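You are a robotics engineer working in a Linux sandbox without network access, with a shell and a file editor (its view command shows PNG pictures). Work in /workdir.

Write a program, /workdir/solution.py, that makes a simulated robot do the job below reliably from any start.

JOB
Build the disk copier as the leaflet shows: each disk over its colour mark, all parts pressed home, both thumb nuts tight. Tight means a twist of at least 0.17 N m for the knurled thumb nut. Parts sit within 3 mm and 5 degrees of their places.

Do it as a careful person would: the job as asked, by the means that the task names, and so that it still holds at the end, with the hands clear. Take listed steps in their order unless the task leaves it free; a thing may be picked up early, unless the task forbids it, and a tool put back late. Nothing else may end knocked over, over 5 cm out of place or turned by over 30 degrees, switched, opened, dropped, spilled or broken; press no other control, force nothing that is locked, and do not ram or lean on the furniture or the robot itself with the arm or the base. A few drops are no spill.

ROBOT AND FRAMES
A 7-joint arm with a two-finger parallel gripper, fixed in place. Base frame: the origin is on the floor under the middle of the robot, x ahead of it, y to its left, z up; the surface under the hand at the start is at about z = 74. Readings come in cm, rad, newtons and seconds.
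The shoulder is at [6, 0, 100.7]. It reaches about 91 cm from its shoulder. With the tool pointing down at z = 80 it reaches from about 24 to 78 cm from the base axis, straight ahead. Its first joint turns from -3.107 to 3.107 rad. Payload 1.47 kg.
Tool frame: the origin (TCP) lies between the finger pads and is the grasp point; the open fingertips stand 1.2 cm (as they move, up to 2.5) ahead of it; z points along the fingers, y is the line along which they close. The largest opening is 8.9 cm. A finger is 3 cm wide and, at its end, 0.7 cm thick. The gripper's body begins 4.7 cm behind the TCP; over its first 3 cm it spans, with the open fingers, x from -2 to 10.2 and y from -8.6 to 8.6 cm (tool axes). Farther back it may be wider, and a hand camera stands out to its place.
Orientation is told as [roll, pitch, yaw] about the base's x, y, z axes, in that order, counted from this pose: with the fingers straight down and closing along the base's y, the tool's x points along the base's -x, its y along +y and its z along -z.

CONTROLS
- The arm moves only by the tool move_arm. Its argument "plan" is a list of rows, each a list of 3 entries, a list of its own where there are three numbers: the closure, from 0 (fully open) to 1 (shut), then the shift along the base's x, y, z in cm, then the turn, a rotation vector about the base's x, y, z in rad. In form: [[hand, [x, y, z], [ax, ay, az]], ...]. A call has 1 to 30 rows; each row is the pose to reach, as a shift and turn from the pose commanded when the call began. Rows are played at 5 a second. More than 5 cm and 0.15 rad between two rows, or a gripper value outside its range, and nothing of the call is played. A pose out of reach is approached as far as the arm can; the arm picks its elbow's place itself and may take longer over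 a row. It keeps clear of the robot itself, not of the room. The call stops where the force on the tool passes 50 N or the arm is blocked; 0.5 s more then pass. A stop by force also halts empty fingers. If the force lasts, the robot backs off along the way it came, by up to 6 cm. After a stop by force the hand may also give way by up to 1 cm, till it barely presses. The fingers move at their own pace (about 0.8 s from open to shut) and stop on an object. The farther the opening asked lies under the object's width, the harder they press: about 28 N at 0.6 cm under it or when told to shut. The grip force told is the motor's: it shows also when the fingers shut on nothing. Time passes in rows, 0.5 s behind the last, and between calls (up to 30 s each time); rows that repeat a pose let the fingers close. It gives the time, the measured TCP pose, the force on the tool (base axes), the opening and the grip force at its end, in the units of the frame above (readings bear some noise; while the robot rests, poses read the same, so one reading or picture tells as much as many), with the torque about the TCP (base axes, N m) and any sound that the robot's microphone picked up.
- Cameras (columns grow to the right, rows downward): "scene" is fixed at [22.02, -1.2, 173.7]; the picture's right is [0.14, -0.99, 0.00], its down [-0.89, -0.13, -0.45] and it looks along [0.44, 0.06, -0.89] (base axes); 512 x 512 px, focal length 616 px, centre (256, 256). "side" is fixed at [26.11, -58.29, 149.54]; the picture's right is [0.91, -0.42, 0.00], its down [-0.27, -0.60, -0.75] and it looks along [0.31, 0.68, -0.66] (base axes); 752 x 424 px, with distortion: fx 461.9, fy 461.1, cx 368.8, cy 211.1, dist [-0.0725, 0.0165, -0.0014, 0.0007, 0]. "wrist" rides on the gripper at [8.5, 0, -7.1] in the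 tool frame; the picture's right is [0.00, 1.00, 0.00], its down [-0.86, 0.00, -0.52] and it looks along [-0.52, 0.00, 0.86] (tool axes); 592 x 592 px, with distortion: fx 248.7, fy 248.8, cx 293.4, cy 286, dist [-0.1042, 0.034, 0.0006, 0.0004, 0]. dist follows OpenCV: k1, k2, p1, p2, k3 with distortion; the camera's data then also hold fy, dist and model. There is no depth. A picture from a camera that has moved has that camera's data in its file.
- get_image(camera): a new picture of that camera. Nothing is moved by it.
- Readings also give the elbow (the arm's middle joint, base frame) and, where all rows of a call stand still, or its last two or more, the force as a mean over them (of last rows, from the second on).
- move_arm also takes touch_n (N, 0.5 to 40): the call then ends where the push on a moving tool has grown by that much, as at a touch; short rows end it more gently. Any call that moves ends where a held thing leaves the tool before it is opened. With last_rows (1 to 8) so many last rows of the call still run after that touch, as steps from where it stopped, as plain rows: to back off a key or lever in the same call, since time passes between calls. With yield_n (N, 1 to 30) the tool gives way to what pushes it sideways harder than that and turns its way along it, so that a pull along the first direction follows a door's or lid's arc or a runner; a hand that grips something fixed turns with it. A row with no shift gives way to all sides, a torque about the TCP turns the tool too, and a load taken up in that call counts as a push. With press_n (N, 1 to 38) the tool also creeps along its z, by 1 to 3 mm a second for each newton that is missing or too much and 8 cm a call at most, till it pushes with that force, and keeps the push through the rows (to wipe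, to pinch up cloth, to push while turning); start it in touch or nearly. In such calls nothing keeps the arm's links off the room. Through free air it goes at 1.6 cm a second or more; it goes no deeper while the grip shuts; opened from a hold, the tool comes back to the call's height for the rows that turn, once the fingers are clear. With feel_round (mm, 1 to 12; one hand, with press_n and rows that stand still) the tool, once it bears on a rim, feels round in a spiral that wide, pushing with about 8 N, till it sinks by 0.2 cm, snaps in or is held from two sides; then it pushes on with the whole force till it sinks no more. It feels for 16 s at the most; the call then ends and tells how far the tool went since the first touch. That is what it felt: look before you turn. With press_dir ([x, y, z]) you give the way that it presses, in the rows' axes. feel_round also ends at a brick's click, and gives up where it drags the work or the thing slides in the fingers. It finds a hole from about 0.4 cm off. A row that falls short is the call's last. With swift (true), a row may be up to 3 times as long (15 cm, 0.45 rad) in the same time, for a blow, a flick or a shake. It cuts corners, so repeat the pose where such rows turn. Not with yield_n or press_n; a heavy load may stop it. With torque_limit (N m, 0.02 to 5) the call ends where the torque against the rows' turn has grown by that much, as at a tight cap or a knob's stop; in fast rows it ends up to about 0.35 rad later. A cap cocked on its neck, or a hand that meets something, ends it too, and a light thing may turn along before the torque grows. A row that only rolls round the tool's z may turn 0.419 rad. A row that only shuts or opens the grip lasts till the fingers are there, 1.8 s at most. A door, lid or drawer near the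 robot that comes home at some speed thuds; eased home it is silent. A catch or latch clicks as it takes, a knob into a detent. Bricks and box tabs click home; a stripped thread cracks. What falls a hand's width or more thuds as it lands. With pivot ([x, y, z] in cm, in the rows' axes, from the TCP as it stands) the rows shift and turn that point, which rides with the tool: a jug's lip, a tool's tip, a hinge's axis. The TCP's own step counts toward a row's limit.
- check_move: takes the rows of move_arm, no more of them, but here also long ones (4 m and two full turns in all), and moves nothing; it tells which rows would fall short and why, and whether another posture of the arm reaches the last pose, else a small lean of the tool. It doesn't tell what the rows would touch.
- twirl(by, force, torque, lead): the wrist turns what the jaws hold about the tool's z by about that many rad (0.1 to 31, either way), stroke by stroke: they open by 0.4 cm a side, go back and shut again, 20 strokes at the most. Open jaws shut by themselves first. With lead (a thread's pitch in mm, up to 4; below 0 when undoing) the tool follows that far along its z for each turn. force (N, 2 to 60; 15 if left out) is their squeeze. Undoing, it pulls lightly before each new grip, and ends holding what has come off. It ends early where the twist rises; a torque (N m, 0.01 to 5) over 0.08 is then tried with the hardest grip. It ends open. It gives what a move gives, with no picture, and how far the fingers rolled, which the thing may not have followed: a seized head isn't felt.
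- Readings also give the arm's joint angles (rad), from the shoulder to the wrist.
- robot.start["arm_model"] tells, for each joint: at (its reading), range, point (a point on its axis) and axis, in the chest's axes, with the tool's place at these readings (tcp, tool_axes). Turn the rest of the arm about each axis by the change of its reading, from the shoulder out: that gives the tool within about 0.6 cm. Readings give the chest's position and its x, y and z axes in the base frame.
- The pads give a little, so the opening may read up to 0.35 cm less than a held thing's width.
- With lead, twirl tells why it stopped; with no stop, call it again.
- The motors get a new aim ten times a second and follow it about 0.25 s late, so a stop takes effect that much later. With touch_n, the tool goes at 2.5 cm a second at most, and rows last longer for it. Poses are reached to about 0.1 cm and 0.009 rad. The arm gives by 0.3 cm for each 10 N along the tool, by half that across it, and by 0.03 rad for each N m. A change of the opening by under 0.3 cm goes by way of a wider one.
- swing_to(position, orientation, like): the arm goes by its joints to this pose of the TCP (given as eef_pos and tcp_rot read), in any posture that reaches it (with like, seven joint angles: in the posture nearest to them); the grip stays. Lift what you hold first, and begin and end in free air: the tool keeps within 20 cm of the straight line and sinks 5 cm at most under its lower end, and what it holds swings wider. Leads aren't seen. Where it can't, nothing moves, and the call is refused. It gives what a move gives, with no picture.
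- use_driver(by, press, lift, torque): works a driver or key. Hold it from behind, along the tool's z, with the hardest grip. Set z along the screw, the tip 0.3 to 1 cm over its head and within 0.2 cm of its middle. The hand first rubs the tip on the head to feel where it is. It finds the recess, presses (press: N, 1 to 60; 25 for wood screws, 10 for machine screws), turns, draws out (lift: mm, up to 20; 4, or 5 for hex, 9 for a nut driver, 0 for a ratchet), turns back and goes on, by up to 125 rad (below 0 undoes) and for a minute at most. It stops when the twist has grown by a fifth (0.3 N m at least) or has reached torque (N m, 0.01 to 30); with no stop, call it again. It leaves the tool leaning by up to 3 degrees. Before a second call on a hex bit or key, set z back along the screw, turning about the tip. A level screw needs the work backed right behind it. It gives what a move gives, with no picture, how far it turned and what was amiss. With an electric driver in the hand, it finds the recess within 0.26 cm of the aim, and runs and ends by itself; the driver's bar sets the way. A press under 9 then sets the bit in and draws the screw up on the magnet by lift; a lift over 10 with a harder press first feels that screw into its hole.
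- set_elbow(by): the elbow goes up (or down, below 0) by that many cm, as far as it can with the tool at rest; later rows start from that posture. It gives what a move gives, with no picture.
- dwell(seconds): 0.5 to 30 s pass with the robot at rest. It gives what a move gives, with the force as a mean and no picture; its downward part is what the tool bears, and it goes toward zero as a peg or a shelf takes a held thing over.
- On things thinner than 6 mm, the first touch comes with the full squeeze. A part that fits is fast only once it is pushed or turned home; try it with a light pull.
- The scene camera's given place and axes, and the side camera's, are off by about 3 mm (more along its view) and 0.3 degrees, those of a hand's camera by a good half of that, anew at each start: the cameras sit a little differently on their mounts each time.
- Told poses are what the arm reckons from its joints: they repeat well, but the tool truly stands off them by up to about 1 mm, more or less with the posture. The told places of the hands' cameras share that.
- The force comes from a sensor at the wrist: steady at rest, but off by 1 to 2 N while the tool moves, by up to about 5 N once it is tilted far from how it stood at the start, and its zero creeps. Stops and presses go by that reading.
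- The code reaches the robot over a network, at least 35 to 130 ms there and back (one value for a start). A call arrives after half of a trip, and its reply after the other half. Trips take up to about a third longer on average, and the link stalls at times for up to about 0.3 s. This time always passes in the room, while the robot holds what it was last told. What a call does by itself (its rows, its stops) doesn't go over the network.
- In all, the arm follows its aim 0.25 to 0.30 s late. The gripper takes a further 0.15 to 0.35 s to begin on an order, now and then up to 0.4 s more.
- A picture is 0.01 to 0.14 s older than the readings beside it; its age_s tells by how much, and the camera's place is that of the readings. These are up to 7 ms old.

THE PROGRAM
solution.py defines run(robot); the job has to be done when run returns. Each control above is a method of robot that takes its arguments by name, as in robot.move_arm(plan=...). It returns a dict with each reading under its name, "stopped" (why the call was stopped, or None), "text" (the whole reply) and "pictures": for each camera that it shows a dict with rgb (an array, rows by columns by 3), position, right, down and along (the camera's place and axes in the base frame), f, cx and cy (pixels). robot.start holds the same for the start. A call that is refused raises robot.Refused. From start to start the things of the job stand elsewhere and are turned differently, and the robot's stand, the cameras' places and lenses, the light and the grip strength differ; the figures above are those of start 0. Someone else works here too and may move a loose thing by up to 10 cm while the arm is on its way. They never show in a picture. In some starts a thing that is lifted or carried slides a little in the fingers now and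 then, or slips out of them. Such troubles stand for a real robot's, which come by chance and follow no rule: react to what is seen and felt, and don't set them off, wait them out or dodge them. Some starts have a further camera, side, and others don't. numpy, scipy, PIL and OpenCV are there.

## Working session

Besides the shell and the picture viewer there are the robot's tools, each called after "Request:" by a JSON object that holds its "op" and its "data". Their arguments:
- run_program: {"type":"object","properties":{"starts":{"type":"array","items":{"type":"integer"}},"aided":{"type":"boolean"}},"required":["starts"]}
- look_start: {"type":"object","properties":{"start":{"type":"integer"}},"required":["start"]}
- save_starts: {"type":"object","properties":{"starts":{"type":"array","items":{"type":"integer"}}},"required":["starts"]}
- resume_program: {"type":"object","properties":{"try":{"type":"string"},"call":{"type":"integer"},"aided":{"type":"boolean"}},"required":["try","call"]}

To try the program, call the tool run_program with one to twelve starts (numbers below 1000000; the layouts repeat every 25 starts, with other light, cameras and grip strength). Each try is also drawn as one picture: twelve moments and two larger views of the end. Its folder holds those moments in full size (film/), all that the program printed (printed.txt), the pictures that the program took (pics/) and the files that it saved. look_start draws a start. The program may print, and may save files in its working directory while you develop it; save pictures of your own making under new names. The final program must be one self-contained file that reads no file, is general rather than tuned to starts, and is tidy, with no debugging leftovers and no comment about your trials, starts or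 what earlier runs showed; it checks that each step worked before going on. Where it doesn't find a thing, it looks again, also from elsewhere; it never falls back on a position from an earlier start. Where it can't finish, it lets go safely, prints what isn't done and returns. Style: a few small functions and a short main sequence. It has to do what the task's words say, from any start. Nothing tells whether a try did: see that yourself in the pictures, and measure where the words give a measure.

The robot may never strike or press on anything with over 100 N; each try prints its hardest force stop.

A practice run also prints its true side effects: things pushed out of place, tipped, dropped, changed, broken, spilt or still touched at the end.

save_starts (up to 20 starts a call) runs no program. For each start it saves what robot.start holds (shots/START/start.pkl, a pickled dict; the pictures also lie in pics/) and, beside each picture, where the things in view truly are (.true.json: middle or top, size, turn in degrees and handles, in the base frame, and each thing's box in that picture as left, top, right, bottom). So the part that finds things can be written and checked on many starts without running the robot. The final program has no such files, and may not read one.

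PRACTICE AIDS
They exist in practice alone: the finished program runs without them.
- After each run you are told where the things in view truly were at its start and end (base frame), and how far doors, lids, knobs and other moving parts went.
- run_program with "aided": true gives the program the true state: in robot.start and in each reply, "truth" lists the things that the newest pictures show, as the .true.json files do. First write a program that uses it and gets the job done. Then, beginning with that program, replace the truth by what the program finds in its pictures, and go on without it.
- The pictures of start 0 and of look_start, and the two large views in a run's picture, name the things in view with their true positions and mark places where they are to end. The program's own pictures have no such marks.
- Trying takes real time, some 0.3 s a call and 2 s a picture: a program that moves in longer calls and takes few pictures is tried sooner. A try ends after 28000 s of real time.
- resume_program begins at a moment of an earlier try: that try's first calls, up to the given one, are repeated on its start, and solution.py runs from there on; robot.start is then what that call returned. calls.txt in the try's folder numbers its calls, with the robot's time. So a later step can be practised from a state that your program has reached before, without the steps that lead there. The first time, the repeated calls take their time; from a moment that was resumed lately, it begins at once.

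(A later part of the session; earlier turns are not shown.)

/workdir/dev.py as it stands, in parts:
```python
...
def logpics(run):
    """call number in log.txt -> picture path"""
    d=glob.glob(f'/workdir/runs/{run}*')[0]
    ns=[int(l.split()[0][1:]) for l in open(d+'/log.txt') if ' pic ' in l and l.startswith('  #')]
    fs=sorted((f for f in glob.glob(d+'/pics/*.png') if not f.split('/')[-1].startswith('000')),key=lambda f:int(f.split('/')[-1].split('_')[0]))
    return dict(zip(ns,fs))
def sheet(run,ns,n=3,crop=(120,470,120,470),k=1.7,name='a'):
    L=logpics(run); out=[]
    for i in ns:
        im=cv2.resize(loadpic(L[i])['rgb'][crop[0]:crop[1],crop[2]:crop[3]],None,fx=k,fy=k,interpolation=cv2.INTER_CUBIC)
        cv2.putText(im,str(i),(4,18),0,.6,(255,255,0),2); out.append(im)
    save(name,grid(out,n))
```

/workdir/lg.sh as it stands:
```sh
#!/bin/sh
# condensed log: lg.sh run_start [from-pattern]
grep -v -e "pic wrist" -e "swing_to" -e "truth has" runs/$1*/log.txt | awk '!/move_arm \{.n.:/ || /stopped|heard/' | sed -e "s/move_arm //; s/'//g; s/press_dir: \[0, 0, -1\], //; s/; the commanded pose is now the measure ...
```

Request:
{"op": "run_program", "data": {"starts": [300,305,306,309,311,315,316,317], "aided": true}}

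```text
start 300: the program ran to its end; ended at 1844 s after 727 calls; force stops 0; side effects: none; picture: runs/020_start300/film.png
truly, at the start (base frame, cm): disk copier base middle [63.9, 3.5, 81.9], turned -91.0 degrees; ribbed guide wall middle [61.1, 26.7, 78.8], turned -88.0 degrees; ribbed guide wall middle [55.6, 26.6, 78.8], turned -88.0 degrees; square case fan middle [51.7, 6.5, 77.0], turned 169.0 degrees; white dust filter middle [49.9, 26.4, 78.3], turned 2.0 degrees; top bar middle [74.8, 4.0, 75.5], turned -90.0 degrees; copier memory module middle [74.4, -19.0, 76.3], turned -89.0 degrees; copier memory module middle [74.4, -23.0, 76.3], turned -89.0 degrees; gold heat sink middle [79.2, 6.5, 75.2], turned -58.0 degrees; black power module middle [74.0, -28.9, 74.9], turned 73.0 degrees; purple boot stick middle [57.8, -13.9, 77.2], turned -89.0 degrees; red disk caddy middle [69.9, 25.8, 80.1], turned -88.0 degrees; orange disk caddy middle [69.8, 32.9, 80.1], turned -88.0 degrees; yellow disk caddy middle [70.1, 21.0, 80.1], turned -88.0 degrees; green disk caddy middle [69.9, 28.2, 80.1], turned -88.0 degrees; blue disk caddy middle [70.0, 23.4, 80.1], turned -88.0 degrees
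truly, at the end (base frame, cm): disk copier base middle [63.9, 3.5, 81.9], turned -91.0 degrees; ribbed guide wall middle [67.4, 4.3, 79.4], turned -91.0 degrees; ribbed guide wall middle [60.4, 4.3, 79.4], turned 89.0 degrees; square case fan middle [64.0, 10.9, 79.5], turned 89.0 degrees; white dust filter middle [64.0, 13.3, 80.4], turned -91.0 degrees; top bar middle [63.9, 3.6, 89.0], turned -91.0 degrees; copier memory module middle [63.8, -2.1, 78.2], turned -91.0 degrees; copier memory module middle [63.8, -4.0, 78.2], turned -90.0 degrees; gold heat sink middle [66.6, -6.3, 77.7], turned 179.0 degrees; black power module middle [61.0, -6.3, 77.6], turned 89.0 degrees; purple boot stick middle [60.6, 14.9, 78.9], turned -90.0 degrees; red disk caddy middle [64.0, 8.5, 82.9], turned -91.0 degrees; orange disk caddy middle [63.9, 6.8, 82.9], turned -91.0 degrees; yellow disk caddy middle [63.9, 5.1, 82.9], turned -91.0 degrees; green disk caddy middle [63.9, 3.4, 82.9], turned -91.0 degrees; blue disk caddy middle [63.9, 1.7, 82.9], turned -91.0 degrees
Looking again: the base was not found.
Looking again: the base does not show clearly.
Trouble with the heat sink: the fingers did not get the heat sink.
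The copier is built, and both nuts are tight.

start 305: the program ran to its end; ended at 3425 s after 1329 calls; force stops 0; side effects: none; picture: runs/020_start305/film.png
truly, at the start (base frame, cm): disk copier base middle [54.4, -12.1, 81.9], turned -90.0 degrees; ribbed guide wall middle [62.1, 12.0, 78.8], turned -88.0 degrees; ribbed guide wall middle [56.6, 11.9, 78.8], turned -88.0 degrees; square case fan middle [80.9, -44.6, 77.0], turned -124.0 degrees; white dust filter middle [50.8, 11.7, 78.3], turned 2.0 degrees; top bar middle [70.8, -12.1, 75.5], turned -85.0 degrees; copier memory module middle [69.3, -35.0, 76.3], turned -90.0 degrees; copier memory module middle [69.3, -39.0, 76.3], turned -90.0 degrees; gold heat sink middle [45.6, -43.7, 75.2], turned 42.0 degrees; black power module middle [45.3, -23.6, 74.9], turned -63.0 degrees; purple boot stick middle [52.8, -29.6, 77.2], turned -90.0 degrees; red disk caddy middle [70.9, 11.1, 80.1], turned -88.0 degrees; orange disk caddy middle [70.7, 18.3, 80.1], turned -88.0 degrees; yellow disk caddy middle [71.0, 6.3, 80.1], turned -88.0 degrees; green disk caddy middle [70.8, 13.5, 80.1], turned -88.0 degrees; blue disk caddy middle [70.9, 8.7, 80.1], turned -88.0 degrees
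truly, at the end (base frame, cm): disk copier base middle [54.4, -12.1, 81.9], turned -89.0 degrees; ribbed guide wall middle [57.9, -11.4, 79.4], turned -89.0 degrees; ribbed guide wall middle [51.0, -11.3, 79.4], turned 91.0 degrees; square case fan middle [54.4, -4.7, 79.5], turned 90.0 degrees; white dust filter middle [54.3, -2.3, 80.4], turned -89.0 degrees; top bar middle [70.8, -12.1, 75.5], turned -85.0 degrees; copier memory module middle [54.5, -17.7, 78.2], turned -90.0 degrees; copier memory module middle [54.5, -19.6, 78.2], turned -90.0 degrees; gold heat sink middle [57.3, -21.9, 77.7], turned -90.0 degrees; black power module middle [51.7, -21.9, 77.6], turned 90.0 degrees; purple boot stick middle [50.9, -0.8, 78.9], turned -89.0 degrees; red disk caddy middle [65.0, 10.9, 79.3], turned -87.0 degrees; orange disk caddy middle [70.7, 18.3, 80.1], turned -88.0 degrees; yellow disk caddy middle [71.0, 6.3, 80.1], turned -88.0 degrees; green disk caddy middle [70.8, 13.5, 80.1], turned -88.0 degrees; blue disk caddy middle [70.9, 8.7, 80.1], turned -88.0 degrees
Trouble with the red disk: the red disk does not go in.
Trouble with the red disk: the red disk does not go in.
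Trouble with the red disk: it slipped out of the fingers.
Trouble with the red disk: the fingers cannot get at the red disk.
Trouble with the red disk: the red disk was not found.
Trouble with the red disk: the red disk was not found.
Stopped, since the red disk could not be fitted. Not done: red disk, orange disk, yellow disk, green disk, blue disk, white disk, top bar, left nut, right nut.

start 306: the program ran to its end; ended at 3287 s after 877 calls; force stops 0; side effects: none; picture: runs/020_start306/film.png
truly, at the start (base frame, cm): disk copier base middle [3.0, -51.5, 81.9], turned -180.0 degrees; ribbed guide wall middle [27.6, -57.5, 78.8], turned 180.0 degrees; ribbed guide wall middle [27.6, -52.0, 78.8], turned -180.0 degrees; square case fan middle [-2.4, -38.9, 77.0], turned -54.0 degrees; white dust filter middle [27.6, -46.3, 78.3], turned -90.0 degrees; top bar middle [3.3, -62.9, 75.5], turned -177.0 degrees; copier memory module middle [-20.1, -64.3, 76.3], turned 180.0 degrees; copier memory module middle [-24.1, -64.3, 76.3], turned 180.0 degrees; gold heat sink middle [3.5, -58.6, 75.2], turned 85.0 degrees; black power module middle [-2.9, -58.8, 75.5], turned -178.0 degrees; purple boot stick middle [-14.6, -47.8, 77.2], turned -180.0 degrees; red disk caddy middle [26.4, -66.3, 80.1], turned 180.0 degrees; orange disk caddy middle [33.6, -66.3, 80.1], turned 180.0 degrees; yellow disk caddy middle [21.6, -66.3, 80.1], turned 180.0 degrees; green disk caddy middle [28.8, -66.3, 80.1], turned 180.0 degrees; blue disk caddy middle [24.0, -66.3, 80.1], turned 180.0 degrees
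truly, at the end (base frame, cm): disk copier base middle [3.0, -51.5, 81.9], turned -180.0 degrees; ribbed guide wall middle [3.9, -55.0, 79.4], turned -180.0 degrees; ribbed guide wall middle [3.8, -48.0, 79.4], turned 0.0 degrees; square case fan middle [10.5, -51.5, 79.5], turned -180.0 degrees; white dust filter middle [12.8, -51.4, 80.4], turned 1.0 degrees; top bar middle [3.0, -51.5, 89.0], turned 0.0 degrees; copier memory module middle [-2.6, -51.5, 78.2], turned 180.0 degrees; copier memory module middle [-4.5, -51.5, 78.2], turned -180.0 degrees; gold heat sink middle [-6.7, -54.3, 77.7], turned 1.0 degrees; black power module middle [-6.8, -48.7, 77.6], turned -180.0 degrees; purple boot stick middle [14.3, -48.0, 78.9], turned -180.0 degrees; red disk caddy middle [8.0, -51.4, 82.9], turned -179.0 degrees; orange disk caddy middle [6.3, -51.4, 82.9], turned -180.0 degrees; yellow disk caddy middle [4.6, -51.5, 82.9], turned -180.0 degrees; green disk caddy middle [2.9, -51.5, 82.9], turned -180.0 degrees; blue disk caddy middle [1.2, -51.5, 82.9], turned -180.0 degrees
/workdir/copier.py:1451: UserWarning: Gimbal lock detected. Setting third angle to zero since it is not possible to uniquely determine all angles.
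  plan = self.plan(name, grasps_of(name), goals, drawbacks, 3)
Trouble with the left nut: the fingers did not get the left nut.
Trouble with the left nut: the left nut does not get tight.
Trouble with the left nut: the left nut does not get tight.
Trouble with the left nut: the left nut does not get tight.
Trouble with the left nut: the left nut does not get tight.
Trouble with the left nut: the left nut does not get tight.
Stopped, since the left nut could not be fitted. Not done: left nut, right nut.

start 309: the program ran to its end; ended at 1942 s after 703 calls; force stops 0; side effects: none; picture: runs/020_start309/film.png
truly, at the start (base frame, cm): disk copier base middle [55.8, -2.3, 81.9], turned -87.0 degrees; ribbed guide wall middle [62.0, 21.7, 78.8], turned -90.0 degrees; ribbed guide wall middle [56.5, 21.7, 78.8], turned -90.0 degrees; square case fan middle [82.0, -27.5, 77.0], turned 2.0 degrees; white dust filter middle [50.8, 21.6, 78.3], turned 0.0 degrees; top bar middle [69.8, -1.0, 75.5], turned -90.0 degrees; copier memory module middle [69.3, -25.0, 76.3], turned -90.0 degrees; copier memory module middle [69.3, -29.0, 76.3], turned -90.0 degrees; gold heat sink middle [71.5, -35.1, 75.0], turned -87.0 degrees; black power module middle [41.5, -17.6, 74.9], turned -158.0 degrees; purple boot stick middle [52.8, -19.6, 77.2], turned -90.0 degrees; red disk caddy middle [70.8, 20.6, 80.1], turned -90.0 degrees; orange disk caddy middle [70.7, 27.8, 80.1], turned -90.0 degrees; yellow disk caddy middle [70.8, 15.8, 80.1], turned -90.0 degrees; green disk caddy middle [70.8, 23.0, 80.1], turned -90.0 degrees; blue disk caddy middle [70.8, 18.2, 80.1], turned -90.0 degrees
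truly, at the end (base frame, cm): disk copier base middle [55.8, -2.4, 81.9], turned -87.0 degrees; ribbed guide wall middle [59.2, -1.4, 79.4], turned -87.0 degrees; ribbed guide wall middle [52.2, -1.7, 79.4], turned 93.0 degrees; square case fan middle [55.4, 5.0, 79.5], turned 93.0 degrees; white dust filter middle [55.3, 7.4, 80.4], turned 93.0 degrees; top bar middle [55.8, -2.4, 89.0], turned -87.0 degrees; copier memory module middle [56.0, -7.9, 78.2], turned -87.0 degrees; copier memory module middle [56.1, -9.8, 78.2], turned -87.0 degrees; gold heat sink middle [59.0, -12.0, 77.7], turned 92.0 degrees; black power module middle [53.4, -12.3, 77.6], turned -87.0 degrees; purple boot stick middle [51.8, 8.8, 78.9], turned -87.0 degrees; red disk caddy middle [55.5, 2.6, 82.9], turned -87.0 degrees; orange disk caddy middle [55.6, 0.9, 82.9], turned -87.0 degrees; yellow disk caddy middle [55.7, -0.8, 82.9], turned -87.0 degrees; green disk caddy middle [55.8, -2.5, 82.9], turned -87.0 degrees; blue disk caddy middle [55.8, -4.2, 82.9], turned -87.0 degrees
Trouble with the power module: it slipped out of the fingers.
Trouble with the left nut: the fingers did not get the left nut.
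The copier is built, and both nuts are tight.

start 311: the program ran to its end; ended at 2263 s after 807 calls; force stops 1, the hardest at 61 N; side effects: none; picture: runs/020_start311/film.png
truly, at the start (base frame, cm): disk copier base middle [44.9, 6.2, 81.9], turned 177.0 degrees; ribbed guide wall middle [59.6, 22.6, 78.8], turned -89.0 degrees; ribbed guide wall middle [54.1, 22.6, 78.8], turned -89.0 degrees; square case fan middle [43.5, -10.9, 77.0], turned 24.0 degrees; white dust filter middle [48.4, 22.5, 78.3], turned 1.0 degrees; top bar middle [65.2, -0.8, 75.5], turned -101.0 degrees; copier memory module middle [68.0, -26.2, 76.3], turned -90.0 degrees; copier memory module middle [68.0, -30.2, 76.3], turned -90.0 degrees; gold heat sink middle [60.1, -32.1, 76.8], turned -61.0 degrees; black power module middle [75.7, -34.2, 75.6], turned 25.0 degrees; purple boot stick middle [51.6, -20.7, 77.2], turned -90.0 degrees; red disk caddy middle [68.4, 21.6, 80.1], turned -89.0 degrees; orange disk caddy middle [68.3, 28.8, 80.1], turned -89.0 degrees; yellow disk caddy middle [68.5, 16.8, 80.1], turned -89.0 degrees; green disk caddy middle [68.3, 24.0, 80.1], turned -89.0 degrees; blue disk caddy middle [68.4, 19.2, 80.1], turned -89.0 degrees
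truly, at the end (base frame, cm): disk copier base middle [44.9, 6.2, 81.9], turned 177.0 degrees; ribbed guide wall middle [45.4, 2.6, 79.4], turned 177.0 degrees; ribbed guide wall middle [45.8, 9.7, 79.4], turned -3.0 degrees; square case fan middle [52.3, 5.8, 79.5], turned 177.0 degrees; white dust filter middle [54.7, 5.7, 80.4], turned 177.0 degrees; top bar middle [45.0, 6.2, 89.0], turned -3.0 degrees; copier memory module middle [39.3, 6.5, 78.2], turned 177.0 degrees; copier memory module middle [37.4, 6.5, 78.2], turned 177.0 degrees; gold heat sink middle [35.0, 3.9, 77.7], turned -3.0 degrees; black power module middle [35.2, 9.4, 77.6], turned 177.0 degrees; purple boot stick middle [56.3, 9.0, 78.9], turned 177.0 degrees; red disk caddy middle [49.9, 5.9, 82.9], turned 178.0 degrees; orange disk caddy middle [48.2, 6.0, 82.9], turned 177.0 degrees; yellow disk caddy middle [46.5, 6.1, 82.9], turned 177.0 degrees; green disk caddy middle [44.8, 6.2, 82.9], turned 178.0 degrees; blue disk caddy middle [43.1, 6.3, 82.9], turned 177.0 degrees
Trouble with the power module: the power module is not where it was.
Trouble with the yellow disk: it slipped out of the fingers.
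Trouble with the right nut: it slipped out of the fingers.
Trouble with the right nut: the right nut does not get tight.
Trouble with the right nut: the robot refused: it found no way there; nothing moved.
Trouble with the right nut: the robot refused: it found no way there; nothing moved.
Trouble with the right nut: the robot refused: it found no way there; nothing moved.
Trouble with the right nut: the robot refused: it found no way there; nothing moved.
Stopped, since the right nut could not be fitted. Not done: right nut.

start 315: the program ran to its end; ended at 1634 s after 623 calls; force stops 0; side effects: none; picture: runs/020_start315/film.png
truly, at the start (base frame, cm): disk copier base middle [7.7, -42.4, 81.9], turned 92.0 degrees; ribbed guide wall middle [27.6, -57.5, 78.8], turned -180.0 degrees; ribbed guide wall middle [27.6, -52.0, 78.8], turned -180.0 degrees; square case fan middle [-31.6, -58.6, 77.0], turned -92.0 degrees; white dust filter middle [27.6, -46.3, 78.3], turned -90.0 degrees; top bar middle [3.5, -61.9, 75.5], turned -174.0 degrees; copier memory module middle [-20.1, -64.3, 76.3], turned -180.0 degrees; copier memory module middle [-24.1, -64.3, 76.3], turned -180.0 degrees; gold heat sink middle [14.3, -60.9, 76.8], turned 136.0 degrees; black power module middle [-10.2, -50.0, 75.5], turned -57.0 degrees; purple boot stick middle [-14.6, -47.8, 77.2], turned -180.0 degrees; red disk caddy middle [26.4, -66.3, 80.1], turned -180.0 degrees; orange disk caddy middle [33.6, -66.3, 80.1], turned -180.0 degrees; yellow disk caddy middle [21.6, -66.3, 80.1], turned -180.0 degrees; green disk caddy middle [28.8, -66.3, 80.1], turned -180.0 degrees; blue disk caddy middle [24.0, -66.3, 80.1], turned -180.0 degrees
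truly, at the end (base frame, cm): disk copier base middle [7.7, -42.4, 81.9], turned 92.0 degrees; ribbed guide wall middle [4.2, -43.3, 79.4], turned 92.0 degrees; ribbed guide wall middle [11.2, -43.1, 79.4], turned -88.0 degrees; square case fan middle [7.9, -49.8, 79.5], turned 92.0 degrees; white dust filter middle [7.9, -52.1, 80.4], turned -88.0 degrees; top bar middle [7.6, -42.3, 89.0], turned -88.0 degrees; copier memory module middle [7.5, -36.8, 78.2], turned 92.0 degrees; copier memory module middle [7.4, -34.9, 78.2], turned 92.0 degrees; gold heat sink middle [4.6, -32.7, 77.7], turned 92.0 degrees; black power module middle [10.2, -32.5, 77.6], turned 92.0 degrees; purple boot stick middle [11.4, -53.6, 78.9], turned 92.0 degrees; red disk caddy middle [7.8, -47.4, 82.9], turned 92.0 degrees; orange disk caddy middle [7.8, -45.7, 82.9], turned 92.0 degrees; yellow disk caddy middle [7.7, -44.0, 82.9], turned 92.0 degrees; green disk caddy middle [7.7, -42.3, 82.9], turned 92.0 degrees; blue disk caddy middle [7.6, -40.6, 82.9], turned 92.0 degrees
Trouble with the right nut: there is no clear way for the arm.
The copier is built, and both nuts are tight.

start 316: the program ran to its end; ended at 2057 s after 732 calls; force stops 0; side effects: none; picture: runs/020_start316/film.png
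truly, at the start (base frame, cm): disk copier base middle [50.8, 8.7, 81.9], turned -9.0 degrees; ribbed guide wall middle [54.8, 29.1, 78.8], turned -77.0 degrees; ribbed guide wall middle [49.4, 27.9, 78.8], turned -77.0 degrees; square case fan middle [79.7, -26.7, 77.0], turned -147.0 degrees; white dust filter middle [43.8, 26.6, 78.3], turned 13.0 degrees; top bar middle [75.0, 9.5, 75.5], turned -91.0 degrees; copier memory module middle [74.1, -14.5, 76.3], turned -91.0 degrees; copier memory module middle [74.0, -18.5, 76.3], turned -91.0 degrees; gold heat sink middle [83.5, -15.2, 75.0], turned 140.0 degrees; black power module middle [75.8, 5.8, 76.7], turned -158.0 degrees; purple boot stick middle [57.7, -8.7, 77.2], turned -91.0 degrees; red disk caddy middle [63.6, 29.8, 80.1], turned -77.0 degrees; orange disk caddy middle [62.0, 36.8, 80.1], turned -77.0 degrees; yellow disk caddy middle [64.7, 25.1, 80.1], turned -77.0 degrees; green disk caddy middle [63.1, 32.2, 80.1], turned -77.0 degrees; blue disk caddy middle [64.1, 27.5, 80.1], turned -77.0 degrees
truly, at the end (base frame, cm): disk copier base middle [50.7, 8.7, 81.9], turned -9.0 degrees; ribbed guide wall middle [50.5, 12.3, 79.4], turned -9.0 degrees; ribbed guide wall middle [49.4, 5.3, 79.4], turned 171.0 degrees; square case fan middle [43.4, 9.8, 79.5], turned 171.0 degrees; white dust filter middle [41.1, 10.2, 80.4], turned -9.0 degrees; top bar middle [50.7, 8.7, 89.0], turned -9.0 degrees; copier memory module middle [56.2, 7.8, 78.2], turned -9.0 degrees; copier memory module middle [58.1, 7.5, 78.2], turned -9.0 degrees; gold heat sink middle [60.8, 9.9, 77.7], turned 81.0 degrees; black power module middle [60.0, 4.4, 77.6], turned -9.0 degrees; purple boot stick middle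 [39.0, 7.1, 78.9], turned -9.0 degrees; red disk caddy middle [45.8, 9.5, 82.9], turned -9.0 degrees; orange disk caddy middle [47.5, 9.2, 82.9], turned -9.0 degrees; yellow disk caddy middle [49.1, 8.9, 82.9], turned -9.0 degrees; green disk caddy middle [50.8, 8.7, 82.9], turned -9.0 degrees; blue disk caddy middle [52.5, 8.4, 82.9], turned -9.0 degrees
Trouble with the yellow disk: it slipped out of the fingers.
Trouble with the top bar: the fingers cannot get at the right nut.
Trouble with the left nut: the left nut does not get tight.
The copier is built, and both nuts are tight.

start 317: the program ran to its end; ended at 3272 s after 1335 calls; force stops 0; side effects: none; picture: runs/020_start317/film.png
truly, at the start (base frame, cm): disk copier base middle [48.7, -0.8, 81.9], turned 69.0 degrees; ribbed guide wall middle [60.3, 22.5, 78.8], turned -91.0 degrees; ribbed guide wall middle [54.8, 22.6, 78.8], turned -91.0 degrees; square case fan middle [64.0, -21.8, 77.4], turned -94.0 degrees; white dust filter middle [49.1, 22.7, 78.3], turned -1.0 degrees; top bar middle [70.3, -0.6, 75.5], turned -89.0 degrees; copier memory module middle [63.7, -26.7, 76.3], turned -94.0 degrees; copier memory module middle [63.4, -30.7, 76.3], turned -94.0 degrees; gold heat sink middle [66.2, -37.2, 75.0], turned -66.0 degrees; black power module middle [75.2, -37.1, 74.9], turned -30.0 degrees; purple boot stick middle [47.6, -20.1, 77.2], turned -94.0 degrees; red disk caddy middle [69.1, 21.2, 80.1], turned -91.0 degrees; orange disk caddy middle [69.1, 28.4, 80.1], turned -91.0 degrees; yellow disk caddy middle [69.0, 16.4, 80.1], turned -91.0 degrees; green disk caddy middle [69.1, 23.6, 80.1], turned -91.0 degrees; blue disk caddy middle [69.0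, 18.8, 80.1], turned -91.0 degrees
truly, at the end (base frame, cm): disk copier base middle [48.7, -0.8, 81.9], turned 69.0 degrees; ribbed guide wall middle [45.0, -0.2, 79.4], turned 69.0 degrees; ribbed guide wall middle [51.9, -2.8, 79.4], turned -111.0 degrees; square case fan middle [46.1, -7.7, 79.5], turned -111.0 degrees; white dust filter middle [45.2, -9.9, 80.4], turned 69.0 degrees; top bar middle [70.3, -0.6, 75.5], turned -89.0 degrees; copier memory module middle [50.7, 4.4, 78.2], turned 69.0 degrees; copier memory module middle [51.3, 6.2, 78.2], turned 69.0 degrees; gold heat sink middle [49.5, 9.4, 77.7], turned -21.0 degrees; black power module middle [54.8, 7.4, 77.6], turned 69.0 degrees; purple boot stick middle [47.8, -12.6, 78.9], turned 69.0 degrees; red disk caddy middle [45.6, -4.9, 86.3], turned 69.0 degrees; orange disk caddy middle [69.1, 28.4, 80.1], turned -91.0 degrees; yellow disk caddy middle [69.0, 16.4, 80.1], turned -91.0 degrees; green disk caddy middle [69.1, 23.8, 80.2], turned -91.0 degrees; blue disk caddy middle [69.1, 18.8, 80.1], turned -91.0 degrees
Trouble with the red disk: the red disk does not go in.
Trouble with the red disk: the red disk does not go in.
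Trouble with the red disk: the red disk does not go in.
Trouble with the red disk: the red disk does not go in.
Trouble with the red disk: the red disk does not go in.
Trouble with the red disk: the red disk was not found.
Stopped, since the red disk could not be fitted. Not done: red disk, orange disk, yellow disk, green disk, blue disk, white disk, top bar, left nut, right nut.
```

```bash
cd /workdir
for s in 300 305 306 309 311 315 316 317; do echo "== $s"; grep -E "^PRINT|^cpu|^ASIDE|^AGAIN|Error" runs/020_start$s/log.txt | cut -c1-110 | tr '\n' '|'; echo; done
```

```text
== 300
PRINT Looking again: the base was not found.|PRINT Looking again: the base does not show clearly.|ASIDE heat sink|ASIDE heat sink|PRINT Trouble with the heat sink: the fingers did not get the heat sink.|AGAIN heat sink call 219|ASIDE heat sink|PRINT The copier is built, and both nuts are tight.|cpu 263 MB 491|
== 305
ASIDE heat sink|PRINT Trouble with the red disk: the red disk does not go in.|AGAIN red disk call 375|PRINT Trouble with the red disk: the red disk does not go in.|AGAIN red disk call 534|PRINT Trouble with the red disk: it slipped out of the fingers.|AGAIN red disk call 620|PRINT Trouble with the red disk: the fingers cannot get at the red disk.|AGAIN red disk call 746|PRINT Trouble with the red disk: the red disk was not found.|AGAIN red disk call 1037|PRINT Trouble with the red disk: the red disk was not found.|PRINT Stopped, since the red disk could not be fitted. Not done: red disk, orange disk, yellow disk, green dis|cpu 597 MB 492|
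== 306
ASIDE power module|ASIDE power module|ASIDE heat sink|ASIDE heat sink|PRINT Trouble with the left nut: the fingers did not get the left nut.|AGAIN left nut call 506|PRINT Trouble with the left nut: the left nut does not get tight.|AGAIN left nut call 629|PRINT Trouble with the left nut: the left nut does not get tight.|AGAIN left nut call 691|PRINT Trouble with the left nut: the left nut does not get tight.|AGAIN left nut call 753|PRINT Trouble with the left nut: the left nut does not get tight.|AGAIN left nut call 815|PRINT Trouble with the left nut: the left nut does not get tight.|PRINT Stopped, since the left nut could not be fitted. Not done: left nut, right nut.|cpu 319 MB 492|
== 309
PRINT Trouble with the power module: it slipped out of the fingers.|AGAIN power module call 128|ASIDE right nut|ASIDE left nut|PRINT Trouble with the left nut: the fingers did not get the left nut.|AGAIN left nut call 574|PRINT The copier is built, and both nuts are tight.|cpu 314 MB 493|
== 311
ASIDE power module|PRINT Trouble with the power module: the power module is not where it was.|AGAIN power module call 135|PRINT Trouble with the yellow disk: it slipped out of the fingers.|AGAIN yellow disk call 497|PRINT Trouble with the right nut: it slipped out of the fingers.|AGAIN right nut call 708|PRINT Trouble with the right nut: the right nut does not get tight.|PRINT Trouble with the right nut: the robot refused: it found no way there; nothing moved.|PRINT Trouble with the right nut: the robot refused: it found no way there; nothing moved.|PRINT Trouble with the right nut: the robot refused: it found no way there; nothing moved.|PRINT Trouble with the right nut: the robot refused: it found no way there; nothing moved.|PRINT Stopped, since the right nut could not be fitted. Not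 done: right nut.|cpu 317 MB 495|
== 315
ASIDE power module|ASIDE right nut|ASIDE left nut|PRINT Trouble with the right nut: there is no clear way for the arm.|AGAIN right nut call 543|PRINT The copier is built, and both nuts are tight.|cpu 196 MB 503|
== 316
PRINT Trouble with the yellow disk: it slipped out of the fingers.|AGAIN yellow disk call 346|ASIDE right nut|PRINT Trouble with the top bar: the fingers cannot get at the right nut.|AGAIN top bar call 495|ASIDE right nut|PRINT Trouble with the left nut: the left nut does not get tight.|AGAIN left nut call 639|PRINT The copier is built, and both nuts are tight.|cpu 304 MB 497|
== 317
PRINT Trouble with the red disk: the red disk does not go in.|AGAIN red disk call 359|PRINT Trouble with the red disk: the red disk does not go in.|AGAIN red disk call 502|PRINT Trouble with the red disk: the red disk does not go in.|AGAIN red disk call 649|PRINT Trouble with the red disk: the red disk does not go in.|AGAIN red disk call 838|PRINT Trouble with the red disk: the red disk does not go in.|AGAIN red disk call 1052|PRINT Trouble with the red disk: the red disk was not found.|PRINT Stopped, since the red disk could not be fitted. Not done: red disk, orange disk, yellow disk, green dis|cpu 547 MB 492|
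```

```bash
cd /workdir && ./lg.sh 020_start305 | awk '/^STEP back wall/,/^AGAIN/' | cut -c1-210 | head -75
```

```text
STEP back wall call 260
PLAN back wall 2.97 0.8 [-0.0,-0.2,8.71,0.0,0.0,0.0] 0 cpu 0.1
refit rack [-0.07,-0.06,-0.0,0.0,-0.0,0.01] 0.81 257
refit back wall [-0.0,-0.08,0.0,0.21,-0.01,-0.0] 0.69 181 T [-0.03,-0.16,0.0] yaw 0.4 tilt 1
refit rack [0.01,0.01,-0.0,0.01,-0.0,0.0] 0.74 501
refit back wall [-0.01,-0.01,0.0,0.11,-0.01,-0.01] 0.66 364 T [-0.02,-0.16,0.0] yaw 0.4 tilt 1
  #267 {touch_n: 6,n: 6,d: [-0.03,0.0,-3.69]} [62.04,12.12,83.11] F [-0.1,0.3,-0.4] M [-0.06,-0.02,0.0] o 1.58 0.2
inhand same [0.63,0.64,0.5]  T [0.04,-0.11,0.0] yaw -0.5 tilt 0
refit base [-0.06,0.03,0.0,-0.0,-0.02,-0.02] 0.78 400 T [-0.13,-0.1,-0.05] yaw 0.5 tilt 0
inhand same [0.66,0.65,0.64]  T [-0.04,-0.08,-0.03] yaw -0.5 tilt 0
refit base [0.08,-0.0,-0.0,-0.0,-0.0,-0.01] 0.85 292 T [-0.13,-0.02,-0.05] yaw 0.5 tilt 0
  #274 {touch_n: 6,n: 3,d: [-0.0,-0.08,-0.0]} [58.07,-11.28,86.64] F [-0.3,0.7,-1.1] M [-0.12,-0.05,-0.02] o 0.83 27.9
  #275 {touch_n: 4,n: 11,d: [-0.0,-0.0,-2.2]} [58.03,-11.25,84.5] F [-0.3,0.8,-0.6] M [-0.09,-0.06,-0.01] o 0.83 27.6
  #276 {touch_n: 5,n: 11,d: [0.0,0.0,-1.29]} [58.04,-11.24,83.7] F [-0.9,0.4,0.3] M [0.02,-0.06,0.0] o 0.83 28.3 row 9: touch the 
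lowered [-0.05,0.02,-0.11,0.15,-0.06,0.01]
PROUD?
refit back wall [-0.0,-0.09,-0.13,0.24,-0.01,-0.07] 0.64 183 T [-0.03,-0.12,0.03] yaw 0.6 tilt 2
STEP front wall call 279
PLAN front wall 2.56 0.8 [-0.0,-0.2,6.91,0.0,0.0,0.0] 0 cpu 0.1
refit rack [-0.02,-0.02,-0.0,0.0,-0.0,0.12] 0.81 264
refit front wall [-0.01,-0.08,0.0,0.23,-0.0,-0.02] 0.73 200 T [-0.01,-0.11,-0.0] yaw 0.3 tilt 1
refit rack [0.02,0.02,-0.0,0.0,0.0,-0.05] 0.78 519
refit front wall [-0.01,0.01,0.0,0.14,0.02,-0.01] 0.68 421 T [-0.03,-0.11,-0.0] yaw 0.4 tilt 1
  #286 {touch_n: 6,n: 8,d: [0.01,-0.0,-5.49]} [56.6,11.98,81.27] F [-0.2,0.5,-0.3] M [-0.08,-0.02,0.0] o 1.55 0.1
inhand same [0.58,0.54,0.57]  T [-0.11,0.01,-0.0] yaw -0.6 tilt 0
refit base [-0.0,-0.01,0.0,0.0,-0.01,-0.04] 0.81 338 T [-0.12,-0.02,-0.05] yaw 0.5 tilt 0
inhand same [0.56,0.59,0.5]  T [-0.1,0.04,-0.0] yaw -0.5 tilt 0
refit base [-0.01,0.01,0.0,-0.0,-0.01,0.04] 0.82 239 T [-0.14,-0.03,-0.05] yaw 0.5 tilt 0
  #295 {touch_n: 6,n: 3,d: [0.01,0.01,-0.0]} [51.0,-11.31,84.86] F [-0.1,0.1,-0.7] M [-0.03,-0.01,-0.01] o 0.83 28.2
  #296 {touch_n: 4,n: 11,d: [-0.0,-0.0,-2.2]} [50.98,-11.34,82.65] F [-0.1,0.0,-0.9] M [-0.11,-0.04,0.01] o 0.83 27.3
  #297 {touch_n: 5,n: 11,d: [0.0,0.0,-1.28]} [51.01,-11.34,81.89] F [-0.4,0.2,0.2] M [-0.04,-0.04,0.0] o 0.83 27.8 row 9: touch the 
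lowered [-0.04,-0.0,-0.08,-0.03,0.03,0.08]
PROUD?
refit front wall [0.0,-0.08,-0.05,0.32,0.02,-0.01] 0.62 184 T [-0.12,0.03,-0.05] yaw 0.5 tilt 2
STEP red disk call 300
PLAN red disk 2.15 7.0 [-0.0,0.0,9.7,0.0,0.0,0.0] 0 cpu 0.2
refit rack [-0.01,-0.01,-0.0,-0.0,0.0,-0.13] 0.95 269
refit red disk [0.01,-0.0,0.0,0.04,0.05,-0.0] 0.81 117 T [-0.05,-0.08,-0.03] yaw 0.5 tilt 0
refit rack [-0.01,-0.0,-0.0,-0.0,0.0,0.09] 0.94 532
refit red disk [0.02,0.01,0.0,-0.01,0.09,-0.0] 0.83 222 T [-0.05,-0.07,-0.04] yaw 0.4 tilt 0
  #307 {touch_n: 6,n: 8,d: [0.01,-0.01,-5.37]} [70.94,11.17,84.05] F [-0.4,0.4,-0.2] M [-0.07,-0.06,-0.01] o 7.85 0.1
inhand same [0.77,0.79,0.81]  T [0.01,-0.07,0.07] yaw 0.4 tilt 0
refit base [-0.09,0.01,0.0,0.01,0.01,0.12] 0.74 235 T [-0.14,-0.12,-0.05] yaw 0.4 tilt 0
inhand same [0.71,0.77,0.79]  T [-0.05,-0.07,0.01] yaw 0.4 tilt 0
refit base [0.01,-0.0,-0.0,0.0,0.02,-0.12] 0.72 221 T [-0.14,-0.11,-0.05] yaw 0.5 tilt 0
  #314 {touch_n: 6,n: 3,d: [0.01,-0.01,0.0]} [54.47,-6.95,95.13] F [-0.5,0.2,-0.9] M [-0.03,-0.06,-0.01] o 6.98 27.8
  #315 {touch_n: 4,n: 11,d: [-0.0,-0.0,-2.2]} [54.59,-6.98,93.46] F [-0.8,0.8,0.4] M [-0.12,-0.17,-0.01] o 6.98 27.3 row 9: touch the 
  #317 {touch_n: 6,n: 3,d: [0.7,0.01,-0.0]} [55.16,-6.99,95.12] F [-0.5,0.0,-1.3] M [-0.01,-0.07,-0.01] o 6.98 27.7
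  #318 {touch_n: 4,n: 11,d: [-0.0,-0.0,-2.2]} [55.34,-6.96,93.46] F [-0.8,0.5,0.3] M [-0.1,-0.13,-0.02] o 6.98 28.4 row 10: touch the
slide 0.19
  #320 {touch_n: 6,n: 3,d: [-0.7,-0.01,0.0]} [54.62,-6.98,94.93] F [-0.2,0.7,-1.2] M [-0.11,-0.03,-0.02] o 6.98 28.4
  #321 {touch_n: 4,n: 11,d: [-0.0,-0.0,-2.2]} [54.72,-6.95,93.45] F [-0.6,0.2,0.8] M [-0.03,-0.14,-0.01] o 6.98 28.0 row 9: touch the 
  #323 {touch_n: 6,n: 3,d: [0.07,0.08,0.0]} [54.65,-6.87,94.9] F [-0.7,0.4,-1.1] M [-0.08,-0.1,-0.01] o 6.98 27.3
  #324 {touch_n: 4,n: 11,d: [-0.0,-0.0,-2.2]} [54.76,-6.89,93.44] F [-0.6,0.6,0.4] M [-0.06,-0.13,-0.01] o 6.98 27.8 row 9: touch the 
  #326 {touch_n: 6,n: 3,d: [-0.21,-0.09,0.0]} [54.44,-7.04,94.92] F [-0.2,0.6,-1.1] M [-0.1,-0.03,-0.02] o 6.98 27.7
  #327 {touch_n: 4,n: 11,d: [-0.0,-0.0,-2.2]} [54.53,-6.95,93.43] F [-0.4,0.9,0.3] M [-0.1,-0.09,-0.01] o 6.98 27.9 row 9: touch the 
  #329 {touch_n: 6,n: 3,d: [0.28,-0.09,0.0]} [54.72,-7.09,94.99] F [-0.4,0.9,-1.5] M [-0.14,-0.05,-0.01] o 6.98 27.3
  #330 {touch_n: 4,n: 11,d: [-0.0,-0.0,-2.2]} [54.83,-7.08,93.45] F [-0.4,0.4,-0.1] M [-0.07,-0.1,-0.02] o 6.98 27.6 row 8: touch the 
  #332 {touch_n: 6,n: 3,d: [-0.17,0.3,0.0]} [54.59,-6.76,94.94] F [-0.5,0.7,-1.3] M [-0.12,-0.07,-0.01] o 6.98 28.2
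  #333 {touch_n: 4,n: 11,d: [-0.0,-0.0,-2.2]} [54.63,-6.8,93.45] F [-0.3,0.4,0.4] M [-0.1,-0.08,-0.01] o 6.98 28.2 row 9: touch the 
  #335 {touch_n: 6,n: 3,d: [-0.08,-0.39,0.0]} [54.5,-7.18,94.95] F [-0.7,0.2,-1.0] M [-0.05,-0.1,-0.02] o 6.98 28.0
  #336 {touch_n: 4,n: 11,d: [-0.0,-0.0,-2.2]} [54.55,-7.17,93.42] F [-0.6,1.0,0.0] M [-0.08,-0.14,0.0] o 6.98 27.4 row 9: touch the 
  #338 {touch_n: 6,n: 3,d: [0.35,0.26,0.0]} [54.86,-6.9,94.98] F [-0.2,0.3,-1.2] M [-0.06,-0.04,-0.01] o 6.98 27.1
  #339 {touch_n: 4,n: 11,d: [-0.0,-0.0,-2.2]} [54.97,-6.9,93.44] F [-0.7,0.4,0.3] M [-0.07,-0.12,-0.02] o 6.98 27.5 row 9: touch the 
  #341 {touch_n: 6,n: 3,d: [-0.47,0.06,0.0]} [54.39,-6.84,95.0] F [-0.6,0.7,-1.2] M [-0.11,-0.08,-0.01] o 6.98 27.3
  #342 {touch_n: 4,n: 11,d: [-0.0,-0.0,-2.2]} [54.44,-6.86,93.43] F [-0.8,0.8,-0.1] M [-0.01,-0.16,0.0] o 6.98 27.9 row 9: touch the 
  #344 {touch_n: 6,n: 3,d: [0.34,-0.38,0.0]} [54.72,-7.22,94.91] F [-0.2,0.5,-1.2] M [-0.09,-0.03,-0.02] o 6.98 27.4
  #345 {touch_n: 4,n: 11,d: [-0.0,-0.0,-2.2]} [54.82,-7.19,93.43] F [-0.9,0.7,-0.1] M [-0.13,-0.15,-0.02] o 6.98 28.0 row 9: touch the 
  #347 {touch_n: 6,n: 3,d: [0.01,0.54,0.0]} [54.72,-6.67,94.95] F [-0.8,0.7,-1.4] M [-0.12,-0.13,-0.01] o 6.98 28.1
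  #348 {touch_n: 4,n: 11,d: [-0.0,-0.0,-2.2]} [54.86,-6.69,93.43] F [-0.7,0.9,0.1] M [-0.15,-0.14,-0.02] o 6.98 27.5 row 9: touch the 
  #350 {touch_n: 6,n: 3,d: [-0.4,-0.41,0.0]} [54.32,-7.13,94.98] F [-0.4,0.7,-1.6] M [-0.11,-0.05,-0.02] o 6.98 27.6
  #351 {touch_n: 4,n: 11,d: [-0.0,-0.0,-2.2]} [54.39,-7.13,93.45] F [-0.2,0.4,0.3] M [-0.11,-0.07,-0.02] o 6.98 27.8 row 8: touch the 
  #353 {touch_n: 6,n: 3,d: [0.6,0.04,0.0]} [54.93,-7.0,94.89] F [0.1,0.4,-1.1] M [-0.08,0.02,-0.02] o 6.98 27.8
  #354 {touch_n: 4,n: 11,d: [-0.0,-0.0,-2.2]} [55.01,-7.08,93.43] F [-0.5,1.2,0.5] M [-0.07,-0.1,0.01] o 6.98 27.8 row 9: touch the 
  #356 {touch_n: 6,n: 3,d: [-0.49,0.4,0.0]} [54.41,-6.66,94.96] F [-0.2,0.6,-1.0] M [-0.09,-0.03,-0.01] o 6.98 27.6
```

```bash
cd /workdir && for s in 300 306 309 311 315 316 317; do echo "== $s"; ./lg.sh 020_start$s | awk '/^STEP back wall/,/^STEP orange|^AGAIN/' | grep -A1 -E "^PROUD|^PLAN .*wall" | grep -E "^refit (back|front)|^PLAN" | cut -c1-120;  ./lg.sh 020_start$s | awk '/^STEP red disk/,/^STEP orange|^AGAIN/' | grep -E "touch_n: (4|8|12)|^slide|^lowered" | cut -c1-150 | head -6; done
```

```text
== 300
PLAN back wall 2.97 0.8 [-0.0,-0.2,8.71,0.0,0.0,0.0] 0 cpu 0.1
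refit back wall [-0.01,-0.12,-0.05,0.42,-0.07,-0.13] 0.64 183 T [-0.01,0.08,-0.05] yaw -0.0 tilt 2
PLAN front wall 2.56 0.8 [-0.0,-0.2,6.91,0.0,0.0,0.0] 0 cpu 0.1
refit front wall [-0.01,0.01,-0.03,0.15,-0.03,-0.05] 0.76 344 T [0.0,0.04,-0.07] yaw -0.2 tilt 0
  #498 {touch_n: 4,n: 11,d: [-0.0,0.0,-2.2]} [64.06,8.45,93.52] F [-1.1,-0.8,0.2] M [0.12,-0.2,0.03] o 6.99 24.1 row 10: touch the
  #501 {touch_n: 4,n: 11,d: [-0.0,0.0,-2.2]} [64.81,8.43,93.52] F [-0.8,-0.5,0.1] M [0.0,-0.14,0.02] o 6.99 24.1 row 9: touch the 
slide 0.12
  #504 {touch_n: 4,n: 11,d: [-0.0,0.0,-2.2]} [64.21,8.41,93.51] F [-1.4,-0.5,0.4] M [0.04,-0.22,0.04] o 6.99 23.6 row 9: touch the 
  #507 {touch_n: 4,n: 11,d: [-0.0,0.0,-2.2]} [64.23,8.53,93.51] F [-1.3,-0.3,0.1] M [0.06,-0.24,0.05] o 6.99 23.9 row 9: touch the 
  #510 {touch_n: 4,n: 11,d: [-0.0,0.0,-2.2]} [64.06,8.46,93.51] F [-1.5,-0.2,0.7] M [0.06,-0.26,0.05] o 6.99 23.9 row 9: touch the 
== 306
PLAN back wall 2.98 0.8 [-0.0,-0.2,8.71,0.0,0.0,0.0] 0 cpu 0.1
refit back wall [-0.0,-0.07,-0.07,0.24,0.01,-0.02] 0.57 169 T [0.09,-0.06,-0.03] yaw -0.0 tilt 1
PLAN front wall 2.56 0.8 [-0.0,-0.2,6.11,0.0,0.0,0.0] 0 cpu 0.1
refit front wall [-0.02,0.04,-0.05,0.13,-0.07,0.25] 0.77 344 T [0.13,-0.01,-0.05] yaw -0.3 tilt 0
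  #369 {touch_n: 4,n: 11,d: [0.0,0.0,-2.2]} [8.02,-51.41,92.94] F [0.5,-0.3,-1.5] M [0.05,0.07,0.01] o 6.99 27.8
  #370 {touch_n: 8,n: 16,d: [0.0,0.0,-5.38]} [7.98,-51.4,87.58] F [0.6,-0.4,-0.7] M [0.06,0.09,0.02] o 6.99 27.4
  #371 {touch_n: 12,n: 11,d: [0.0,0.0,-1.32]} [7.91,-51.38,86.8] F [-2.0,-0.3,-2.6] M [-0.06,0.09,0.07] o 6.99 27.6 heard: snap row 8: touch the 
lowered [0.11,-0.0,-0.06,0.16,0.13,0.14]
== 309
PLAN back wall 2.97 0.8 [-0.0,-0.2,8.71,0.0,0.0,-180.0] 0 cpu 0.1
refit back wall [0.01,-0.0,-0.06,-0.04,-0.01,-0.11] 0.71 247 T [0.03,0.01,-0.04] yaw 0.2 tilt 0
PLAN front wall 2.56 0.8 [-0.0,-0.2,6.91,0.0,0.0,-180.0] 0 cpu 0.1
refit front wall [-0.0,-0.0,-0.12,-0.01,-0.06,-0.02] 0.71 184 T [0.0,-0.0,0.02] yaw 0.2 tilt 0
  #408 {touch_n: 4,n: 11,d: [-0.0,0.0,-2.2]} [55.52,2.67,92.88] F [0.2,0.1,-1.5] M [-0.03,0.06,0.0] o 7.0 20.4
  #409 {touch_n: 8,n: 16,d: [0.0,0.0,-5.36]} [55.52,2.66,87.55] F [0.4,-0.2,-1.3] M [0.02,0.08,0.0] o 7.0 20.7
  #410 {touch_n: 12,n: 11,d: [0.0,0.0,-1.33]} [55.5,2.66,86.81] F [-0.2,0.1,0.4] M [0.01,0.01,-0.01] o 7.0 21.0 heard: snap row 10: touch the
lowered [0.04,0.03,-0.01,0.19,-0.0,-0.23]
== 311
PLAN back wall 2.98 0.8 [-0.0,-0.2,8.71,0.0,0.0,0.0] 0 cpu 0.1
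refit back wall [-0.01,-0.04,-0.04,0.19,-0.06,-0.02] 0.6 169 T [-0.04,-0.06,-0.06] yaw -0.2 tilt 1
PLAN front wall 2.56 0.8 [-0.0,-0.2,6.91,0.0,0.0,-180.0] 0 cpu 0.1
refit front wall [0.02,-0.11,-0.2,0.32,0.09,0.09] 0.54 167 T [0.03,0.02,0.1] yaw -0.4 tilt 2
  #440 {touch_n: 4,n: 11,d: [0.0,0.0,-2.2]} [49.99,6.1,93.48] F [-1.1,0.1,0.0] M [0.03,-0.06,0.03] o 7.0 26.9  row 10: touch the
  #443 {touch_n: 4,n: 11,d: [0.0,0.0,-2.2]} [49.95,5.39,93.55] F [-1.0,-0.1,0.3] M [-0.03,-0.05,0.0] o 7.0 28.1  row 9: touch the 
slide 0.09
  #446 {touch_n: 4,n: 11,d: [0.0,0.0,-2.2]} [49.95,6.16,93.49] F [-0.7,0.1,0.0] M [0.03,-0.03,0.02] o 7.0 27.4  row 9: touch the 
  #449 {touch_n: 4,n: 11,d: [0.0,0.0,-2.2]} [50.03,6.02,93.49] F [-0.6,0.0,-0.3] M [0.03,-0.12,0.01] o 7.0 27.9  row 8: touch the 
  #452 {touch_n: 4,n: 11,d: [0.0,0.0,-2.2]} [49.97,6.27,93.48] F [-0.5,0.0,0.1] M [0.04,-0.03,0.03] o 7.0 27.6  row 9: touch the 
== 315
PLAN back wall 2.98 0.8 [-0.0,-0.2,8.71,0.0,0.0,0.0] 0 cpu 0.1
refit back wall [-0.01,-0.1,-0.05,0.27,-0.06,0.12] 0.62 169 T [0.05,0.06,-0.05] yaw 0.1 tilt 2
PLAN front wall 2.56 0.8 [-0.0,-0.2,6.11,0.0,0.0,-180.0] 0 cpu 0.1
refit front wall [0.0,-0.07,-0.12,0.02,-0.01,0.15] 0.8 344 T [0.1,0.03,0.03] yaw 0.1 tilt 1
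  #326 {touch_n: 4,n: 11,d: [-0.0,-0.01,-2.2]} [7.73,-47.53,93.47] F [0.3,0.5,-0.8] M [-0.05,0.09,0.02] o 6.98 27.4 row 9: touch the 
  #329 {touch_n: 4,n: 11,d: [-0.0,-0.01,-2.2]} [7.12,-47.53,93.46] F [0.0,0.5,-0.8] M [-0.05,0.06,0.01] o 6.98 27.5 row 9: touch the 
slide 0.13
  #332 {touch_n: 4,n: 11,d: [-0.0,-0.01,-2.2]} [7.77,-47.55,93.46] F [0.1,0.9,-0.5] M [-0.01,0.08,0.0] o 6.98 27.7 row 9: touch the 
  #335 {touch_n: 4,n: 11,d: [-0.0,-0.01,-2.2]} [7.69,-47.6,93.47] F [0.1,1.1,-0.5] M [-0.05,0.07,0.0] o 6.98 28.0 row 9: touch the 
  #338 {touch_n: 4,n: 11,d: [-0.0,-0.01,-2.2]} [7.91,-47.51,93.48] F [-0.2,0.6,-0.8] M [-0.07,-0.05,0.02] o 6.98 27.5 row 9: touch the 
== 316
PLAN back wall 2.98 0.8 [-0.0,-0.2,8.71,0.0,0.0,-180.0] 0 cpu 0.1
refit back wall [0.02,-0.02,-0.13,0.09,0.04,0.05] 0.66 183 T [0.03,0.07,0.03] yaw 0.0 tilt 0
PLAN front wall 2.56 0.8 [-0.0,-0.2,6.11,0.0,0.0,0.0] 0 cpu 0.1
refit front wall [-0.01,0.02,-0.2,0.06,-0.0,-0.06] 0.73 226 T [0.03,-0.01,0.1] yaw 0.2 tilt 1
  #304 {touch_n: 4,n: 11,d: [0.0,0.0,-2.2]} [45.8,9.49,92.99] F [-0.6,-0.8,-0.4] M [0.13,-0.1,-0.01] o 7.0 25.9
  #305 {touch_n: 8,n: 16,d: [0.0,0.0,-5.4]} [45.76,9.44,87.54] F [-0.4,-0.9,-0.4] M [0.14,-0.07,0.0] o 7.0 25.4
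  #306 {touch_n: 12,n: 11,d: [0.0,0.0,-1.25]} [45.85,9.46,86.83] F [0.6,-0.6,-1.8] M [0.11,-0.11,0.0] o 7.0 25.8 heard: snap row 9: touch the 
lowered [0.04,0.0,-0.06,-0.02,0.09,0.27]
== 317
PLAN back wall 2.97 0.8 [-0.0,-0.2,8.71,0.0,0.0,0.0] 0 cpu 0.1
refit back wall [-0.01,-0.09,-0.07,0.27,-0.06,0.08] 0.46 156 T [0.0,-0.05,-0.03] yaw -0.2 tilt 1
PLAN front wall 2.56 0.8 [-0.0,-0.2,6.11,0.0,0.0,-180.0] 0 cpu 0.1
refit front wall [0.01,-0.09,-0.08,0.32,0.03,0.07] 0.44 156 T [-0.0,-0.02,-0.02] yaw -0.2 tilt 2
  #299 {touch_n: 4,n: 11,d: [0.0,0.0,-2.2]} [46.98,-5.47,93.5] F [0.0,0.3,0.3] M [-0.01,0.08,0.0] o 7.0 27.5 row 9: touch the 
  #302 {touch_n: 4,n: 11,d: [0.0,0.0,-2.2]} [46.28,-5.24,93.51] F [0.3,0.4,1.0] M [-0.02,0.09,0.0] o 7.0 27.8 row 9: touch the 
slide 0.1
  #305 {touch_n: 4,n: 11,d: [0.0,0.0,-2.2]} [46.96,-5.47,93.52] F [0.2,0.0,0.5] M [0.01,0.02,0.01] o 7.0 27.6 row 9: touch the 
  #308 {touch_n: 4,n: 11,d: [0.0,0.0,-2.2]} [46.85,-5.54,93.52] F [0.1,0.0,0.4] M [0.04,0.09,0.01] o 7.0 27.0 row 9: touch the 
  #311 {touch_n: 4,n: 11,d: [0.0,0.0,-2.2]} [47.1,-5.5,93.53] F [0.0,0.0,0.5] M [-0.05,-0.03,0.0] o 7.0 27.4 row 8: touch the 
```

```bash
cd /workdir && python - <<'E'
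import dev
L=dev.logpics('020_start305'); ks=[k for k in L if 275<k<400]; print(ks)
dev.sheet('020_start305',[299,310,313]+ks[-5:-2],n=3,crop=(60,460,96,496),k=1.3)
E
```

```text
[279, 283, 285, 291, 294, 300, 304, 306, 311, 313, 364, 366, 379, 383, 387, 391, 395, 399]Traceback (most recent call last):
  File "<stdin>", line 3, in <module>
  File "/workdir/dev.py", line 61, in sheet
    im=cv2.resize(loadpic(L[i])['rgb'][crop[0]:crop[1],crop[2]:crop[3]],None,fx=k,fy=k,interpolation=cv2.INTER_CUBIC)
                          ~^^^
KeyError: 299
```

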